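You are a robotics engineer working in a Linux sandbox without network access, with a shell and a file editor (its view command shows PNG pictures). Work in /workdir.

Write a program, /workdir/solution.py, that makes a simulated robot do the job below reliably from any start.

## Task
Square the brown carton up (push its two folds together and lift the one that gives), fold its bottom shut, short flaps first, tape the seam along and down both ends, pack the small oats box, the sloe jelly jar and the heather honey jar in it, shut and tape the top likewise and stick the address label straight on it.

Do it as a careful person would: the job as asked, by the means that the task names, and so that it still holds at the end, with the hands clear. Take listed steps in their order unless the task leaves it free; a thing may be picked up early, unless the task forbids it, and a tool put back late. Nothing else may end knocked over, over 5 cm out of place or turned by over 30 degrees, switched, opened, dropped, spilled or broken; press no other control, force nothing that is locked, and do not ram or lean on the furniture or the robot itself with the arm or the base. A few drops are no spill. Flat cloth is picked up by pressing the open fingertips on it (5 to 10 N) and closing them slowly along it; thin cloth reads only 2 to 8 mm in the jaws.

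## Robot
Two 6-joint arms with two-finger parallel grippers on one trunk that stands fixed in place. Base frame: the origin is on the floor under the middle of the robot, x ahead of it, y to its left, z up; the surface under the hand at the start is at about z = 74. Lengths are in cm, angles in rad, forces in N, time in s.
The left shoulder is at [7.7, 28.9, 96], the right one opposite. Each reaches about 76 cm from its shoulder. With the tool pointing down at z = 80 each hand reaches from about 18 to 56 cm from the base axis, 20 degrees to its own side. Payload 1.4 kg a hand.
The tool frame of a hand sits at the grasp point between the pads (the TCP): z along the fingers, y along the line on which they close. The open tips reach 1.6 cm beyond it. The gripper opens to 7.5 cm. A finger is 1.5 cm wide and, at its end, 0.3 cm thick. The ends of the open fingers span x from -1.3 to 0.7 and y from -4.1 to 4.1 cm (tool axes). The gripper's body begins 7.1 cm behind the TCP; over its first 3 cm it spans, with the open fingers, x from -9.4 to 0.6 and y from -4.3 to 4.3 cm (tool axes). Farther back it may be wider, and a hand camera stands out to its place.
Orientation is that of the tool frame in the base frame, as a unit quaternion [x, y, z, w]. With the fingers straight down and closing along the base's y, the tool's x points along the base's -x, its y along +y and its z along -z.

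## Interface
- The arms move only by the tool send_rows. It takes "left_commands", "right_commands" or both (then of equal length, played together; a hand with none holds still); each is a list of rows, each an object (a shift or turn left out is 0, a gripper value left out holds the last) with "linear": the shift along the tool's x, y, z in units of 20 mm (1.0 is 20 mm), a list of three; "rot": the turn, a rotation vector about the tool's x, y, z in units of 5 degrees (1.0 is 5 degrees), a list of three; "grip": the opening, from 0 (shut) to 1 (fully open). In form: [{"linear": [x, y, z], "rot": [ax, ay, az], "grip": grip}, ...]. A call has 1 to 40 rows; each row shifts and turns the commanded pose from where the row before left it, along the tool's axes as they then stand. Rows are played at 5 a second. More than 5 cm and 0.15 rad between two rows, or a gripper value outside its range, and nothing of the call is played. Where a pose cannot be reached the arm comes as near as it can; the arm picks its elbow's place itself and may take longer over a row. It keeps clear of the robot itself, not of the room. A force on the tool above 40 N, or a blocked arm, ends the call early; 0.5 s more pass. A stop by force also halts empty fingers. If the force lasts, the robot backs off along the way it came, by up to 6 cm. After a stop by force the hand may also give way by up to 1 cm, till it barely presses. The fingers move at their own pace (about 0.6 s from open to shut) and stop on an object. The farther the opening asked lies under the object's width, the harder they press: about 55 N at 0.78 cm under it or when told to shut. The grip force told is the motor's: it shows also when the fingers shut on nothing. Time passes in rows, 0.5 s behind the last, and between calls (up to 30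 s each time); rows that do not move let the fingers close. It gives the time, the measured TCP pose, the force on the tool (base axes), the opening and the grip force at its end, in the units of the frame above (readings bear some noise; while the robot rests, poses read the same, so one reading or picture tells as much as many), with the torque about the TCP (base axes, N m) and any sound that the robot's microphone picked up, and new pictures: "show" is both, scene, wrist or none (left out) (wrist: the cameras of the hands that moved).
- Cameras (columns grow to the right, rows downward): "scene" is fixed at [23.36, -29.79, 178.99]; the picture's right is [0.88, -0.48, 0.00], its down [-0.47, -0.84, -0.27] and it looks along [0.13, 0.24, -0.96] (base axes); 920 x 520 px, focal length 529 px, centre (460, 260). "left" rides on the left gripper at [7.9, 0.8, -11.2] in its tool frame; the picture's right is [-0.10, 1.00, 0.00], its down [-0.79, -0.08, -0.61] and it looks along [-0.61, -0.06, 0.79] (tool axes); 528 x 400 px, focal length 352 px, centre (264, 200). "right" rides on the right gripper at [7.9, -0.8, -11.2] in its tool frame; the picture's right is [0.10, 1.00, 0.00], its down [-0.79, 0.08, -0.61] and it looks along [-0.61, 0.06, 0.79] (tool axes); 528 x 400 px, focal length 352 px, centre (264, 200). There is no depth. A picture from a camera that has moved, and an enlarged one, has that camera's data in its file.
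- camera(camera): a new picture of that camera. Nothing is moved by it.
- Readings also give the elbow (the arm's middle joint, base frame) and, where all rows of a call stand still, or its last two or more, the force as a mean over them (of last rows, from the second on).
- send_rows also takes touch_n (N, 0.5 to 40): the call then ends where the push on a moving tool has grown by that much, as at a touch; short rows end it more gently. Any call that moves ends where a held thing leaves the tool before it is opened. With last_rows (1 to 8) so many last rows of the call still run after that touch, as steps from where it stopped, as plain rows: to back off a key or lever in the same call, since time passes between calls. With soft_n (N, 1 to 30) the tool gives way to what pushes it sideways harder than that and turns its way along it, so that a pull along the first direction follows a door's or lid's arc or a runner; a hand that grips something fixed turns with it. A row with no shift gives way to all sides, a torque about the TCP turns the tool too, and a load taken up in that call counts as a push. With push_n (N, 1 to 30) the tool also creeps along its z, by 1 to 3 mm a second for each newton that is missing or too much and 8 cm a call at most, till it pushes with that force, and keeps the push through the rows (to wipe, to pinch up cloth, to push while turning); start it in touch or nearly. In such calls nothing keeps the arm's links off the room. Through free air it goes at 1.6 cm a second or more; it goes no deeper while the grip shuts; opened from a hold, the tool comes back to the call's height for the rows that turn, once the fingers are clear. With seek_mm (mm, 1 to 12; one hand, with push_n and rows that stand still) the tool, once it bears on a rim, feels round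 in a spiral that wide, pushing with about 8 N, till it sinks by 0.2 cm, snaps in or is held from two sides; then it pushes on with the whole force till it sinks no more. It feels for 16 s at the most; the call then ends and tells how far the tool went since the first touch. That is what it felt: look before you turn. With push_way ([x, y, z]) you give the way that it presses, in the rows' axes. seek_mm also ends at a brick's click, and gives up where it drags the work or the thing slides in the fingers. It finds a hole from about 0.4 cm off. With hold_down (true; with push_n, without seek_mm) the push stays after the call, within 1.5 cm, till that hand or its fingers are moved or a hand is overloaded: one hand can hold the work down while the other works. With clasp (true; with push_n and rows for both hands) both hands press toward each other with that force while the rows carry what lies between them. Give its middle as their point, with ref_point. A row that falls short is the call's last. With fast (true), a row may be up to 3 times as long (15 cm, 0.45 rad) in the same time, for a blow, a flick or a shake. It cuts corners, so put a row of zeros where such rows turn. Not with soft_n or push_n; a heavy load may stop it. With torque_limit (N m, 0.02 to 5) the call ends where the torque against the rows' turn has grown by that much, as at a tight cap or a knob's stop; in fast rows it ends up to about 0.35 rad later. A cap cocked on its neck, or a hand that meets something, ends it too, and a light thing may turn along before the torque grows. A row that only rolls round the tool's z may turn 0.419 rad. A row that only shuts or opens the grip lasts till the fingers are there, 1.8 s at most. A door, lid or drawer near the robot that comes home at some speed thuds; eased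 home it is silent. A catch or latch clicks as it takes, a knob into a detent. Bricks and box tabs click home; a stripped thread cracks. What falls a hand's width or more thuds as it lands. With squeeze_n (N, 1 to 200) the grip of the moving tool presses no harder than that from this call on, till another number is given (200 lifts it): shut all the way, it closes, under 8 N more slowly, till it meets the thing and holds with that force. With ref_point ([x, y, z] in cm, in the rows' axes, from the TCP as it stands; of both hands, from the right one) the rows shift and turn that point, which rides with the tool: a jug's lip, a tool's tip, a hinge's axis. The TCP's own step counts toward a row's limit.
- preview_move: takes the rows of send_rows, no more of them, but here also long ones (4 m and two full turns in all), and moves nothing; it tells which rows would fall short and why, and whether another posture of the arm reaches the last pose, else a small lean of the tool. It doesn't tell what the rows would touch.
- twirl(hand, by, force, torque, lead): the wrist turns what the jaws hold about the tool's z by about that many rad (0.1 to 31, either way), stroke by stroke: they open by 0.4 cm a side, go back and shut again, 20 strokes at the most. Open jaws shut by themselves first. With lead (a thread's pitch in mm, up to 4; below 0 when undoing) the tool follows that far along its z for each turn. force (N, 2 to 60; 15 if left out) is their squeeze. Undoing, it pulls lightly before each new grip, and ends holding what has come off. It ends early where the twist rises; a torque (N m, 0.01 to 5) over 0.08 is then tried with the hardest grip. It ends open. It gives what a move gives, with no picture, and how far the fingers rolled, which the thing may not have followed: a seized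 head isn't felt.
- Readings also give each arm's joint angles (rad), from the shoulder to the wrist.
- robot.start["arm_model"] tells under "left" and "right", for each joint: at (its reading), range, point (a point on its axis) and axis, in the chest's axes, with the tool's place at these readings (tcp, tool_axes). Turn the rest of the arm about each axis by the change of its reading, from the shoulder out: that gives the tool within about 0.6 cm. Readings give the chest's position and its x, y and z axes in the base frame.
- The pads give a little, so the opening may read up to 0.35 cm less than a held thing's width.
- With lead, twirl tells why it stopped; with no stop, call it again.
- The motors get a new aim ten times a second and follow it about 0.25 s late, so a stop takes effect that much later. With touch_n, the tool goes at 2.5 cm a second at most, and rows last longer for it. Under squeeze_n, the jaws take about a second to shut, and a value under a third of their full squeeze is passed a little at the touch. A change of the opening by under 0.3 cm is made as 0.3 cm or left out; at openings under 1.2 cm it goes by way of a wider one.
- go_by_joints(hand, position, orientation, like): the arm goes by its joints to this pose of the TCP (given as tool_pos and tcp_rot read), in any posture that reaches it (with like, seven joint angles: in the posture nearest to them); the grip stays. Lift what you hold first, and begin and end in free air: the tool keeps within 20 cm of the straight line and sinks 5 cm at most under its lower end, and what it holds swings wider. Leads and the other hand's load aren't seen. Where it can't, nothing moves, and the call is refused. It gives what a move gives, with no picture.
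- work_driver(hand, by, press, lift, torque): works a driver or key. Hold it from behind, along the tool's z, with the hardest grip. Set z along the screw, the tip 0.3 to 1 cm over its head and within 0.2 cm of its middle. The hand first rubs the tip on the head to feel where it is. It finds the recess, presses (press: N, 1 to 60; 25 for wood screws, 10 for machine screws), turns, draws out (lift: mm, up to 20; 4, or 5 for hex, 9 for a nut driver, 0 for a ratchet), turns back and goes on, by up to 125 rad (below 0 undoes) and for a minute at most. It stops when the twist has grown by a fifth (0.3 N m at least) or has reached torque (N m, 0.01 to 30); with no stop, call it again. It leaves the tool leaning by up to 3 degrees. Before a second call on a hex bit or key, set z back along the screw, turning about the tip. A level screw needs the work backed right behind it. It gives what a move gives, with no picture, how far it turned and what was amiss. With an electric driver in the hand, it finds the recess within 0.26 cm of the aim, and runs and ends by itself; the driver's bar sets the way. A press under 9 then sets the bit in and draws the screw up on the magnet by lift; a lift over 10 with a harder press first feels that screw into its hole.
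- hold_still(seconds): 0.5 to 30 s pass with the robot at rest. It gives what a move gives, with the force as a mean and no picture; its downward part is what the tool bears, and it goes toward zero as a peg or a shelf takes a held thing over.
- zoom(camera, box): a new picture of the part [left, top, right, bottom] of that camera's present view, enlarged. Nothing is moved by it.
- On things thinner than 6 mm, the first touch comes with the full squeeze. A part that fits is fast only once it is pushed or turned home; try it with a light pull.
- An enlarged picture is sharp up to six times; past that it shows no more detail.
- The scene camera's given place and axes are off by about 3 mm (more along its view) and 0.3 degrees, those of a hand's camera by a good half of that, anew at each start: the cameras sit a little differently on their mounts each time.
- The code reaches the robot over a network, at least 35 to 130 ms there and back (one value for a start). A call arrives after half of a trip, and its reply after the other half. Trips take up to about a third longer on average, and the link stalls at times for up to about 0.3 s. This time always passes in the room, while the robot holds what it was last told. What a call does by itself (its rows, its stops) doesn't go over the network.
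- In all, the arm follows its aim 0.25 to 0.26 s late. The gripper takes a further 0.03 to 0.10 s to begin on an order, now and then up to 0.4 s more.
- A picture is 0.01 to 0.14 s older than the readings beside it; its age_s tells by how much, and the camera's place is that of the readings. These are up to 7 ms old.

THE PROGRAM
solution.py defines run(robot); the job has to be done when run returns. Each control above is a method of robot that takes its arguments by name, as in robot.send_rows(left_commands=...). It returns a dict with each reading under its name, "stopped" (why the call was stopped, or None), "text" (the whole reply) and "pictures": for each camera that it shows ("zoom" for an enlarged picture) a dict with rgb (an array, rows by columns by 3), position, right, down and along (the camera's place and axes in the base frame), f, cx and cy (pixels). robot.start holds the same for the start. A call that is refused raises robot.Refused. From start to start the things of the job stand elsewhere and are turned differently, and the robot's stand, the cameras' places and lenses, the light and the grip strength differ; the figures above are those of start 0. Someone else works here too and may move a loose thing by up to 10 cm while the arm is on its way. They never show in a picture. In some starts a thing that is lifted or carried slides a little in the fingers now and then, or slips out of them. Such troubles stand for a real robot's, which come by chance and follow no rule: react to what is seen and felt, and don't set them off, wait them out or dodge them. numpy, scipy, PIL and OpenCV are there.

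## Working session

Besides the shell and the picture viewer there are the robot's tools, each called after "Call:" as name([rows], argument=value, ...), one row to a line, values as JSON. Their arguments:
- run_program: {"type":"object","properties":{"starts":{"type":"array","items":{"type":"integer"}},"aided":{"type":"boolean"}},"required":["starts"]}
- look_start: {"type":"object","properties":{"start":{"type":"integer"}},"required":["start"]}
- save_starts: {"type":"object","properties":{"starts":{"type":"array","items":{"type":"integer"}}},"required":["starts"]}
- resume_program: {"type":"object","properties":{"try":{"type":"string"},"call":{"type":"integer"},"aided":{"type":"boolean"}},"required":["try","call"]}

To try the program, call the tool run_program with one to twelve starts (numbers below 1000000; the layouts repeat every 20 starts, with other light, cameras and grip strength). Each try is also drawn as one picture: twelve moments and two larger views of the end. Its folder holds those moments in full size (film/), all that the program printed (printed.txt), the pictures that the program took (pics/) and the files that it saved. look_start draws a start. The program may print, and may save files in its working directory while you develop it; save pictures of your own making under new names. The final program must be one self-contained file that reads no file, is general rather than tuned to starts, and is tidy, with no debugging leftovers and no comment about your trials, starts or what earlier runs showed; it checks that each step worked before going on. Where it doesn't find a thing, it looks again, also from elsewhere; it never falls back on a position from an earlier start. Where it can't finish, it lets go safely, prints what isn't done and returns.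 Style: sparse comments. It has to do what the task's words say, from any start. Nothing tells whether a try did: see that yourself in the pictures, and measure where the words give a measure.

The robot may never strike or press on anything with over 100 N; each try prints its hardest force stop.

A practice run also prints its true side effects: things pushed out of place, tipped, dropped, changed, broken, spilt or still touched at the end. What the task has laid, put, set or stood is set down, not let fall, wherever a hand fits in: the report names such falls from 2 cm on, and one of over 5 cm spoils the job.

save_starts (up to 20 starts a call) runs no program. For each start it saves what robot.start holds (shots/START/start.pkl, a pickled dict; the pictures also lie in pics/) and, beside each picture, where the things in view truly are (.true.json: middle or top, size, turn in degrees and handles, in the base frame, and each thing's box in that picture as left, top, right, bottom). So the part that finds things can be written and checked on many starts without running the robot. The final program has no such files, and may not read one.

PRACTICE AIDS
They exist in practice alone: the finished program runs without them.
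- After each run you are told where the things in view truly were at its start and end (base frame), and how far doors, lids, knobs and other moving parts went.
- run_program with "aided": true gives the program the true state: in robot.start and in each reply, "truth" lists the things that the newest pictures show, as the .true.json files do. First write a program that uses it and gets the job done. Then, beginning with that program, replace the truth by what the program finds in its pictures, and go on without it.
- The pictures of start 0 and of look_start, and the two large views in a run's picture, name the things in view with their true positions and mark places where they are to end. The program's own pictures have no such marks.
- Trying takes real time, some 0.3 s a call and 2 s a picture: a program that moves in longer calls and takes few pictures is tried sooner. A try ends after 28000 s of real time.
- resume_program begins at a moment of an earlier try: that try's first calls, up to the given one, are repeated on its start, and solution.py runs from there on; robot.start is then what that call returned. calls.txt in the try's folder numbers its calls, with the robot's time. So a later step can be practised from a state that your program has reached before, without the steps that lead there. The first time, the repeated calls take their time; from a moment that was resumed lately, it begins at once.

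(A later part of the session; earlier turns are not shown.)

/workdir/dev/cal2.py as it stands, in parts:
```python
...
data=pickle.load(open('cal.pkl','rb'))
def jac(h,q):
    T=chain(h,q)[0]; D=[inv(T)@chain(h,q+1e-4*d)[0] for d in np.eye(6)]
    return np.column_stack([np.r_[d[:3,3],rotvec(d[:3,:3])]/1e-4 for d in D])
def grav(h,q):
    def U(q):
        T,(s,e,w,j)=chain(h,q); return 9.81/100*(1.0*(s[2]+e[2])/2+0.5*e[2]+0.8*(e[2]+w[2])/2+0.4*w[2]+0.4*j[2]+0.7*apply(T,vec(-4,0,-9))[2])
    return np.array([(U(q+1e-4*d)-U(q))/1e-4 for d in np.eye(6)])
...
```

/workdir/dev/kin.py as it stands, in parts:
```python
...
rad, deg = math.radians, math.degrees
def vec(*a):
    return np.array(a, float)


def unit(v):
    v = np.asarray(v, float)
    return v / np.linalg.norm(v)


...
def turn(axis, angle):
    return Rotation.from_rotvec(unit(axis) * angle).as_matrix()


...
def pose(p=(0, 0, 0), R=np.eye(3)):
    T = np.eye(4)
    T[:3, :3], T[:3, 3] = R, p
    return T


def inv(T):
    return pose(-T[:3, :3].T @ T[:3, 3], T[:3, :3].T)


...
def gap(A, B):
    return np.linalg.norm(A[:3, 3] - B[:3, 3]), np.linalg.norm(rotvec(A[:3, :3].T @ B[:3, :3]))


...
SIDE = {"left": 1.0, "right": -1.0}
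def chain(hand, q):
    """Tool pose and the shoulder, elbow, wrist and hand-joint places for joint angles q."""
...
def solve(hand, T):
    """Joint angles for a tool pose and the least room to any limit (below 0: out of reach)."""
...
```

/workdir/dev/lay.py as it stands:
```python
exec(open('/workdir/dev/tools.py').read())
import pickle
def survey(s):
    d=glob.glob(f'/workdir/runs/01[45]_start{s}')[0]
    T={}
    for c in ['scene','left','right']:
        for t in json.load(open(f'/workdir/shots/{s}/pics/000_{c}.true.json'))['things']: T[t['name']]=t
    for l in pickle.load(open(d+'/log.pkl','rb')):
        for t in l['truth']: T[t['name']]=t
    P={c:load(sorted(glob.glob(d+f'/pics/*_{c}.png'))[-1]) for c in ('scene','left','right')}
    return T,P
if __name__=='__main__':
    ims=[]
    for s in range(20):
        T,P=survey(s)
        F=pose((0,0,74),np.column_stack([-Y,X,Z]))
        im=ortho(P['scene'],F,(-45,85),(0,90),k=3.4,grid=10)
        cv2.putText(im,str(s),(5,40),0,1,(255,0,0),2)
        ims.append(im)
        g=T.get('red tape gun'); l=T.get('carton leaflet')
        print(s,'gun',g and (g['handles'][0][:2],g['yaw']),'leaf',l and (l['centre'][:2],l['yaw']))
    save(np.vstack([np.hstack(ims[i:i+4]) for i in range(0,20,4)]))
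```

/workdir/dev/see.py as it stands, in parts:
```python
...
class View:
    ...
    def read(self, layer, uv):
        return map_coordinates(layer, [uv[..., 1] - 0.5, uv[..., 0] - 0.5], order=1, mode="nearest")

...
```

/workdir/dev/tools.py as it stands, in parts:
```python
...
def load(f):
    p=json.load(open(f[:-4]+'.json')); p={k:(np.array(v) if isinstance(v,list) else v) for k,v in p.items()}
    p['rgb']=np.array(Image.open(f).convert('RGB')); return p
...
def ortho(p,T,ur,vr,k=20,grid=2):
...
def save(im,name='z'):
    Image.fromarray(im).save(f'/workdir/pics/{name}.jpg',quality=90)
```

View /workdir/pics/z.jpg

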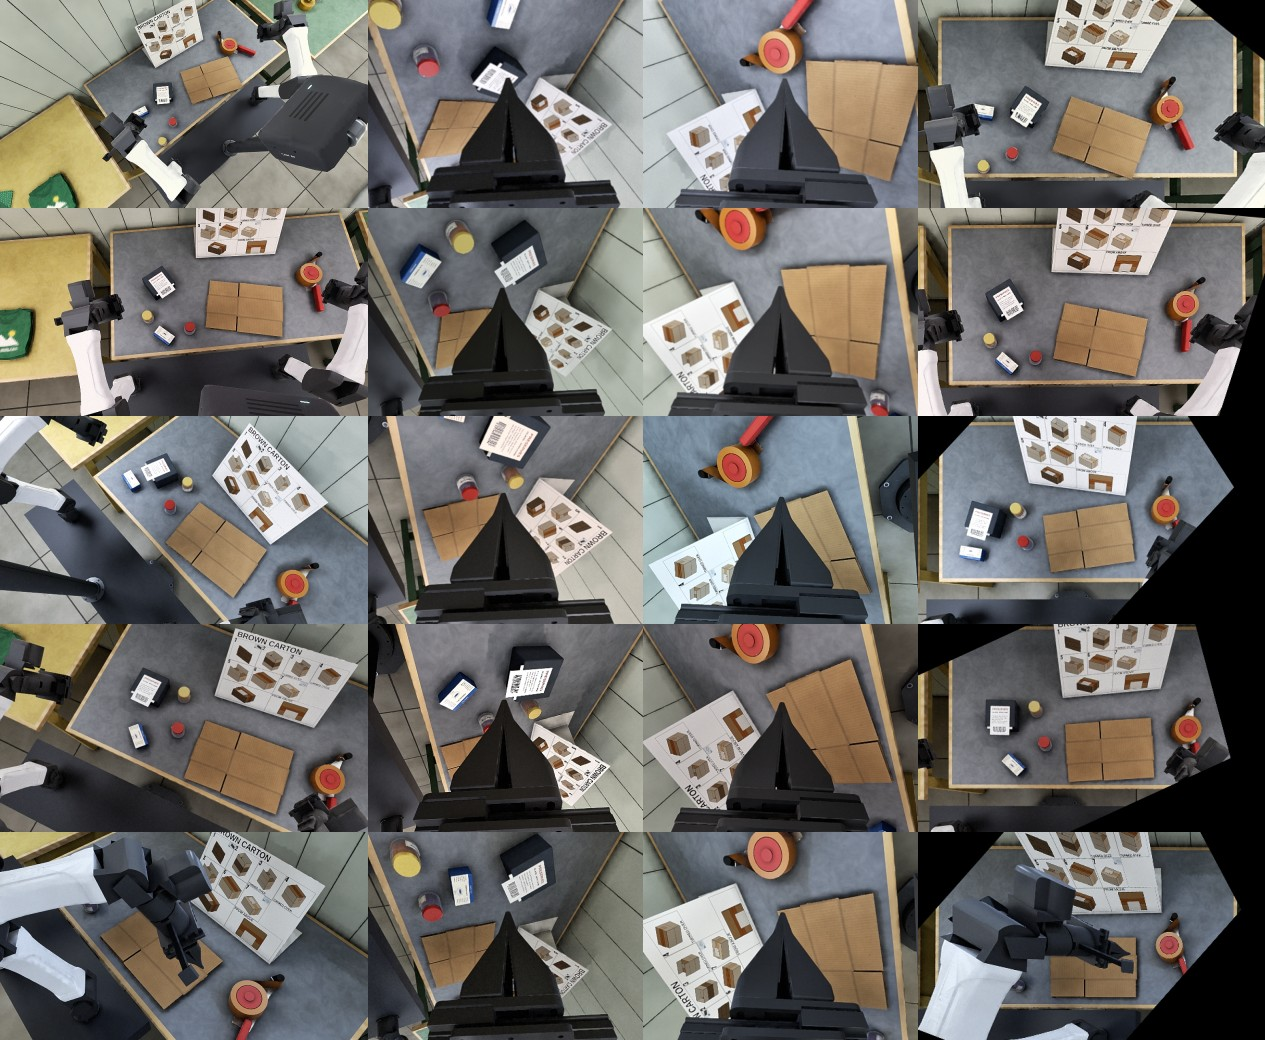

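```bash
cd /workdir/dev; python3 - <<'E'
import json,glob
fs=sorted(glob.glob('/workdir/shots/*/pics/000_scene.json'))+glob.glob('/workdir/runs/088*/pics/000_scene.json')
print([([round(v) for v in json.load(open(f))['position']],round(json.load(open(f))['f'])) for f in fs])
E
cat > cal4.py <<'E'
exec(open('/workdir/dev/cal2.py').read().split('def run')[0])
for k in data: data[k]=[r for r in data[k] if r['share']>0.78]
for (s,h),rows in data.items():
    for r in rows: r['J']=jac(h,r['qs']); r['g']=grav(h,r['qs']); r['W']=np.linalg.inv(np.linalg.inv(r['H']+1e-3*np.eye(6))+np.diag(vec(.05,.05,.05,.002,.002,.002)**2))
own=np.r_[np.radians([.6,1,1.3,2,1.2,4]),[0.17]*3,[0.003]*3]
def go(shared,prior,label):
    n=len(data); m=len(prior); N=np.diag(1/np.r_[np.tile(own,n),prior]**2); b=np.zeros(len(N)); c=0; cnt=0
    for k,((s,h),rows) in enumerate(data.items()):
        for r in rows:
            A=np.zeros((6,len(N))); A[:,12*k:12*k+12]=np.hstack([r['J'],np.eye(6)]); A[:,12*n:]=shared(h,r)
            N+=A.T@r['W']@A; b+=A.T@r['W']@r['x']; c+=r['x']@r['W']@r['x']; cnt+=1
    p=np.linalg.solve(N,b); sd=np.sqrt(np.diag(np.linalg.inv(N)))
    print(label,'chi/pic %.2f'%((c-p@b)/cnt),(p[12*n:]).round(4),(p/sd)[12*n:].round(1)); return p
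np.set_printoptions(precision=4)
p=go(lambda h,r:np.zeros((6,1)),vec(1),'none')
print(np.degrees(p[:120].reshape(10,12)[:,:6]).round(1))
p=go(lambda h,r:(r['J']*r['g'])[:,1:],vec(.01,.01,.03,.05,.05),'flex')
print(np.hstack([np.degrees(p[:120].reshape(10,12)[:,:6]).round(1),p[:120].reshape(10,12)[:,6:9].round(2)]))
go(lambda h,r:(r['J']*np.sign(r['g']))[:,1:],vec(.01,.01,.03,.05,.05),'lash')
go(lambda h,r:np.hstack([(r['J']*r['g'])[:,1:],np.eye(6)[:,[0,2,4]]]),vec(.01,.01,.03,.05,.05,1,1,.02),'flex+mount')
go(lambda h,r:np.hstack([(r['J']*r['g'])[:,1:],np.r_[r['R'][2,:3],0,0,0][:,None]]),vec(.01,.01,.03,.05,.05,1),'flex+z')
E
python3 cal4.py
```

```text
[([23, -30, 179], 529), ([10, -55, 212], 714), ([13, -47, 174], 528), ([28, -33, 177], 490), ([31, 29, 181], 523), ([15, -2, 186], 714), ([40, -33, 175], 537), ([26, -36, 184], 620), ([35, -28, 183], 528), ([2, 23, 216], 714), ([-7, 16, 210], 714), ([24, 31, 181], 709), ([4, 14, 177], 475), ([20, 1, 181], 714), ([13, -16, 178], 512), ([1, 9, 183], 592), ([2, 12, 180], 512), ([2, 16, 180], 423), ([15, -18, 179], 595), ([28, 0, 176], 428), ([17, -15, 186], 714), ([16, -26, 177], 598), ([7, -67, 158], 714), ([6, 9, 184], 590), ([8, 22, 182], 426)]
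none chi/pic 8.16 [0.] [0.]
[[ 0.3  0.2  0.7 -1.7 -0.2  0.4]
 [ 0.8  0.1  2.6 -5.3  0.6  1.4]
 [ 0.5 -0.2  1.5 -2.8  0.3 -3.4]
 [-0.1  0.8 -0.4 -0.4 -0.6 -2.4]
 [-0.2 -0.   0.6 -1.2 -0.6  4.6]
 [ 0.7  1.2 -1.8  2.2  1.2 -4.8]
 [ 0.1  0.7 -0.3  1.   2.1 -3.3]
 [-0.3  0.4  0.1 -1.2 -0.7 -1.1]
 [-0.6  0.8  0.3 -0.1 -0.8 -2. ]
 [ 0.4  0.7 -0.8 -0.3 -0.1 -5.8]]
flex chi/pic 7.64 [-0.0007 -0.0004 -0.0063 -0.0055 -0.0987] [-6.9 -0.9 -6.2 -3.3 -3. ]
[[ 0.3  -0.5   0.8  -1.9  -0.2   0.4   0.16 -0.23 -0.39]
 [ 0.8  -0.3   2.5  -5.1   0.5   1.3   0.12 -0.15 -0.86]
 [ 0.5  -0.8   1.5  -3.    0.3  -3.3   0.2   0.2  -0.25]
 [-0.1   0.5  -0.5  -0.3  -0.6  -2.5  -0.1   0.06  0.01]
 [-0.2  -0.6   0.6  -1.2  -0.6   4.6  -0.07  0.2  -0.21]
 [ 0.7   0.8  -1.9   2.3   1.2  -4.8  -0.07  0.11  0.53]
 [ 0.2   0.1  -0.2   0.8   2.1  -3.4  -0.42  0.06  0.47]
 [-0.4   0.   -0.1  -1.   -0.7  -1.2   0.14  0.02 -0.02]
 [-0.6   0.2   0.4  -0.3  -0.7  -2.    0.16  0.02 -0.12]
 [ 0.3   0.3  -1.   -0.2  -0.2  -5.9   0.13  0.12  0.08]]
lash chi/pic 7.71 [-0.0053 -0.0027 -0.0019 -0.0011 -0.0025] [-1.1 -0.5 -6.5 -3.6 -4.9]
flex+mount chi/pic 7.56 [-0.0007 -0.0005 -0.0057 -0.0037 -0.1101  0.0629 -0.0935 -0.0039] [-6.1 -1.3 -5.4 -2.1 -3.3  1.1 -1.4 -3.2]
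flex+z chi/pic 7.61 [-0.0008 -0.0001 -0.0054 -0.0033 -0.1046 -0.1617] [-7.2 -0.3 -5.  -1.8 -3.1 -2.3]
```

```bash
cd /workdir/dev; cat > cal5.py <<'E'
exec(open('/workdir/dev/cal2.py').read().split('def run')[0])
for k in data: data[k]=[r for r in data[k] if r['share']>0.78]
for (s,h),rows in data.items():
    for r in rows:
        r['J']=jac(h,r['qs']); r['g']=grav(h,r['qs']); r['W']=np.linalg.inv(np.linalg.inv(r['H']+1e-3*np.eye(6))+np.diag(vec(.05,.05,.05,.002,.002,.002)**2))
        T,(S,E,W,Jn)=chain(h,r['qs']); M=T[:3,:3].T; tr=lambda v:np.r_[M@v,0,0,0]
        r['links']=np.column_stack([tr(unit(E-S)),tr(unit(W-E)),tr(unit(Jn-W))]); r['baset']=np.column_stack([tr(v) for v in (X,Y,Z)])
        r['baser']=np.column_stack([np.r_[M@np.cross(v,T[:3,3]-S),M@v] for v in (X,Y)])
        r['rot']=r['J']*vec(0,0,0,1,1,1)[:,None]; r['tr']=r['J']*vec(1,1,1,0,0,0)[:,None]
JP=np.radians([.6,1,1.3,2,1.2,4]); flex=vec(0,-0.0007,-0.0004,-0.006,-0.005,-0.1)
def go(feat,prior,label,show=False,sub=None):
    ev=0; chi=0; n=0
    for (s,h),rows in data.items():
        N=np.diag(1/prior**2); b=0; c=0
        for r in rows:
            A=feat(r); x=r['x']-r['J']@(flex*r['g']); N=N+A.T@r['W']@A; b=b+A.T@r['W']@x; c+=x@r['W']@x; n+=1
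        p=np.linalg.solve(N,b); chi+=c-p@b; ev+=np.linalg.slogdet(N)[1]+2*np.log(prior).sum()
        if show: print('  ',s,h[0],np.where(prior<0.09,np.degrees(p),p).round(1),'%.1f'%((c-p@b)/len(rows)))
    print(label,'chi/pic %.2f  cost %.0f'%(chi/n,chi+ev))
I=np.eye(6); mt=np.r_[[0.2]*3,[0.003]*3]; H=np.hstack
go(lambda r:H([r['J'],I]),np.r_[JP,mt],'offsets')
go(lambda r:H([r['J'],I]),np.r_[JP,[0.6]*3,[0.003]*3],'tool t')
go(lambda r:H([r['J'],I]),np.r_[JP,[0.6]*3,[0.02]*3],'tool tr')
go(lambda r:H([r['J'],I,r['links']]),np.r_[JP,mt,[0.5]*3],'links')
go(lambda r:H([r['J'],I,r['baset']]),np.r_[JP,mt,[0.8]*3],'base t',True)
go(lambda r:H([r['J'],I,r['baset'],r['baser']]),np.r_[JP,mt,[0.8]*3,0.01,0.01],'base tr')
go(lambda r:H([r['rot'],I,r['baset']]),np.r_[JP,mt,[0.5]*3],'rot only')
go(lambda r:H([r['rot'],I,r['tr']]),np.r_[JP,mt,JP],'decoupled',True)
go(lambda r:H([r['J'],I,r['tr'],r['baset'],r['links'],r['baser']]),np.r_[JP,[0.4]*3,[0.005]*3,JP,[0.5]*6,0.01,0.01],'all')
E
python3 cal5.py
```

```text
offsets chi/pic 7.49  cost 1652
tool t chi/pic 7.10  cost 1654
tool tr chi/pic 6.88  cost 1686
links chi/pic 6.13  cost 1523
   27 l [ 0.2 -0.9  0.3 -1.5 -0.2  0.3 -0.  -0.2 -0.2  0.  -0.1  0.  -0.3  0.4 -0.5] 3.6
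   27 r [ 0.2  0.4 -0.1 -3.6  0.6  0.8 -0.2 -0.2  0.   0.2 -0.3  0.  -0.9  0.1  0.1] 4.1
   20 l [ 0.2 -0.1  0.7 -3.   0.2 -3.4  0.1  0.2 -0.1 -0.2  0.  -0.  -0.4  0.3  0.1] 2.6
   20 r [-0.1  0.4 -0.6 -0.1 -0.6 -2.4 -0.1  0.1 -0.  -0.1 -0.1 -0.   0.  -0.1 -0.1] 3.4
   23 l [-0.1 -0.9 -0.  -0.8 -0.6  4.7 -0.3  0.2  0.1  0.1 -0.1 -0.  -0.3  0.6 -0.5] 4.5
   23 r [ 0.5  0.3 -0.4  1.6  1.2 -4.9  0.2  0.  -0.2  0.1  0.  -0.   0.8  0.5 -0.2] 4.1
   33 l [ 0.6 -0.8  0.6  1.   2.1 -3.1 -0.4 -0.   0.3 -0.1 -0.1  0.   0.8 -0.2 -0.4] 5.3
   33 r [ 0.1  0.3  0.5 -1.7 -0.7 -0.8  0.1  0.1 -0.1  0.3 -0.3 -0.   0.1 -0.3  0.3] 5.4
   38 l [-0.2 -0.5  0.2  0.4 -0.8 -1.7  0.1 -0.  -0.1  0.1 -0.   0.   0.3  0.3 -0.6] 12.4
   38 r [-0.4  0.4 -0.6 -0.5 -0.1 -6.5  0.1  0.  -0.   0.1 -0.1 -0.   0.   0.5  0. ] 5.1
base t chi/pic 5.19  cost 1394
base tr chi/pic 4.69  cost 1357
rot only chi/pic 8.46  cost 1830
   27 l [ 0.1 -0.2 -0.4 -1.  -0.3  0.2  0.1 -0.1 -0.4  0.  -0.2 -0.   0.4 -0.4  0.8 -1.5  0.4  2.1] 4.5
   27 r [ 0.6 -0.5 -0.8 -2.   0.5  1.1  0.  -0.1 -0.8  0.1 -0.4  0.   0.5  0.5  1.7 -3.8  0.3 -1.6] 9.5
   20 l [ 0.3 -0.4 -0.6 -1.4  0.4 -3.3  0.1  0.2 -0.3 -0.1 -0.   0.   0.6 -0.6  1.4 -2.5  0.  -4.8] 3.4
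   20 r [ 0.  -0.  -0.  -0.1 -0.5 -2.3 -0.1 -0.  -0.  -0.1 -0.1 -0.  -0.3  0.4 -0.4 -0.5 -0.9 -1.2] 3.3
   23 l [-0.2 -0.2 -0.4 -0.9 -0.6  4.7 -0.2 -0.  -0.2  0.1 -0.1 -0.  -0.1 -0.1  0.2 -0.2 -0.6  0.5] 5.4
   23 r [ 0.9  0.2  0.4  0.8  1.3 -4.6 -0.  -0.1  0.5  0.1  0.1 -0.   0.4  0.3 -1.3  1.3  0.6 -2.4] 8.7
   33 l [ 0.3  0.1  0.2  0.5  2.  -3.2 -0.4  0.1  0.5 -0.1 -0.1  0.   0.1  0.1 -0.2  0.8  2.2 -2.7] 7.4
   33 r [-0.4 -0.2 -0.3 -0.7 -0.4 -1.3  0.1 -0.1 -0.1  0.2 -0.2 -0.  -0.5  0.1 -0.2 -0.9 -1.6 -1.7] 5.2
   38 l [-0.4  0.   0.   0.1 -0.5 -1.8  0.2  0.1 -0.1  0.  -0.1  0.  -0.7  0.5  0.   0.4 -1.3 -2.1] 13.1
   38 r [ 0.5 -0.1 -0.2 -0.4 -0.2 -5.7  0.1 -0.1  0.   0.  -0.  -0.   0.2  0.4 -1.1 -0.2 -0.4 -2.9] 6.0
decoupled chi/pic 6.65  cost 1624
all chi/pic 4.03  cost 1441
```

```bash
cd /workdir/dev; cat > cal6.py <<'E'
exec(open('/workdir/dev/cal5.py').read().split("go(lambda r:H([r['J'],I]),np.r_[JP,mt],'offsets')")[0])
home=vec(0.56,0.3,1.5,1.31,1.56,0.56)
def homed(r,h,q0):
    Jh=chain(h,q0)[0][:3,:3]@jac(h,q0)[:3]; return r['J']-r['baset']@Jh
for name,q0 in (('home',home),('b',vec(0.3,0.5,1.7,0.9,1.57,0.3)),('c',vec(0,0.3,1.5,1.3,1.57,0)),('d',vec(0.3,0.3,1.9,0.6,1.57,0))):
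    for (s,h),rows in data.items():
        for r in rows: r['Jh']=homed(r,h,q0)
    go(lambda r:H([r['Jh'],I,r['baset']]),np.r_[JP,mt,[0.3]*3],name,name=='home')
for (s,h),rows in data.items():
    for r in rows: r['Jh']=homed(r,h,home)
for f in (0,0.5,1,2):
    flex=f*vec(0,-0.0007,-0.0004,-0.006,-0.005,-0.1); go(lambda r:H([r['Jh'],I,r['baset']]),np.r_[JP,mt,[0.3]*3],f'flex {f}')
E
python3 cal6.py
```

```text
   27 l [ 0.2 -0.9  0.2 -1.4 -0.2  0.3 -0.  -0.2 -0.1  0.  -0.1  0.   0.  -0.  -0.2] 3.6
   27 r [ 0.2  0.1 -0.1 -3.5  0.5  0.7 -0.2 -0.2  0.1  0.3 -0.3  0.   0.3  0.9 -0.1] 5.0
   20 l [ 0.2 -0.   0.7 -2.9  0.2 -3.5  0.1  0.2 -0.1 -0.2  0.  -0.   0.3  0.  -0.3] 2.7
   20 r [-0.   0.4 -0.6 -0.1 -0.6 -2.4 -0.1  0.1  0.  -0.1 -0.1 -0.   0.2  0.  -0.1] 3.5
   23 l [-0.1 -0.9 -0.1 -0.8 -0.6  4.7 -0.3  0.2  0.1  0.1 -0.1 -0.  -0.1 -0.1  0. ] 4.4
   23 r [ 0.4  0.3 -0.4  1.6  1.2 -4.9  0.2  0.  -0.1  0.1  0.  -0.   0.3 -0.3 -0.2] 4.1
   33 l [ 0.6 -0.9  0.7  1.1  2.1 -3.1 -0.4  0.   0.2 -0.1 -0.1  0.   0.2  0.6 -0.2] 5.6
   33 r [ 0.2  0.3  0.4 -1.7 -0.7 -0.7  0.1  0.1 -0.1  0.3 -0.3 -0.   0.4  0.2 -0. ] 5.5
   38 l [-0.2 -0.5  0.1  0.4 -0.8 -1.7  0.1 -0.  -0.1  0.1 -0.   0.   0.1  0.4 -0.3] 12.6
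   38 r [-0.4  0.3 -0.6 -0.5 -0.1 -6.5  0.1  0.  -0.   0.1 -0.1 -0.   0.5  0.1  0.1] 5.3
home chi/pic 5.33  cost 1361
b chi/pic 5.28  cost 1352
c chi/pic 5.29  cost 1354
d chi/pic 5.31  cost 1357
flex 0 chi/pic 5.91  cost 1451
flex 0.5 chi/pic 5.53  cost 1392
flex 1 chi/pic 5.33  cost 1361
flex 2 chi/pic 5.48  cost 1384
```

```bash
cd /workdir/dev; cat > v1.py <<'E'
exec(open('/workdir/dev/lay.py').read().split("if __name__")[0])
ims=[]
for s in (3,13):
    T,P=survey(s); p=P['scene']
    g=T['red tape gun']; G=pose(g['handles'][0],turn(Z,rad(g['yaw'])))
    row=[]
    if s==3:
        row.append(ortho(p,G@pose((0,0,2.6)),(-8,26),(-7,10),k=16))
        for n in ('small oats box','sloe jelly jar','heather honey jar'):
            t=T[n]; row.append(ortho(p,pose((*t['centre'][:2],t['foot_top_z'][1]),turn(Z,rad(t['yaw']))),(-7,7),(-8.5,8.5),k=16))
        ims.append(np.hstack(row)); print(g)
z=load('/workdir/runs/002_start8/pics/005_zoom.png')
W=ims[0].shape[1]
r=[load(f'/workdir/runs/088_start{s}/pics/{sorted(os.listdir(f"/workdir/runs/088_start{s}/pics"))[k]}')['rgb'] for s,k in ((20,9),(33,9),(23,11))]
ims.append(cv2.resize(np.hstack(r),(W,int(W*400/528/3))))
save(np.vstack(ims))
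E
python3 v1.py; python3 - <<'E'
import pickle,numpy as np
exec(open('/workdir/dev/tools.py').read())
L=pickle.load(open('/workdir/runs/088_start20/log.pkl','rb'))
d=np.array([gap(l[h],chain(h,np.delete(l['last'][h+'_joint angles'],2))[0]) for l in L for h in SIDE]); print(d.mean(0),d.max(0)*[1,57.3])
E
```

```text
{'name': 'red tape gun', 'centre': [50.8, -52.9, 76.9], 'size': [30.7, 12.5, 5.8], 'yaw': 23.0, 'tilt': 0, 'foot_top_z': [74.0, 79.8], 'handles': [[42.8, -58.1, 76.9]]}
[0.05 0.  ] [0.09 0.24]
```

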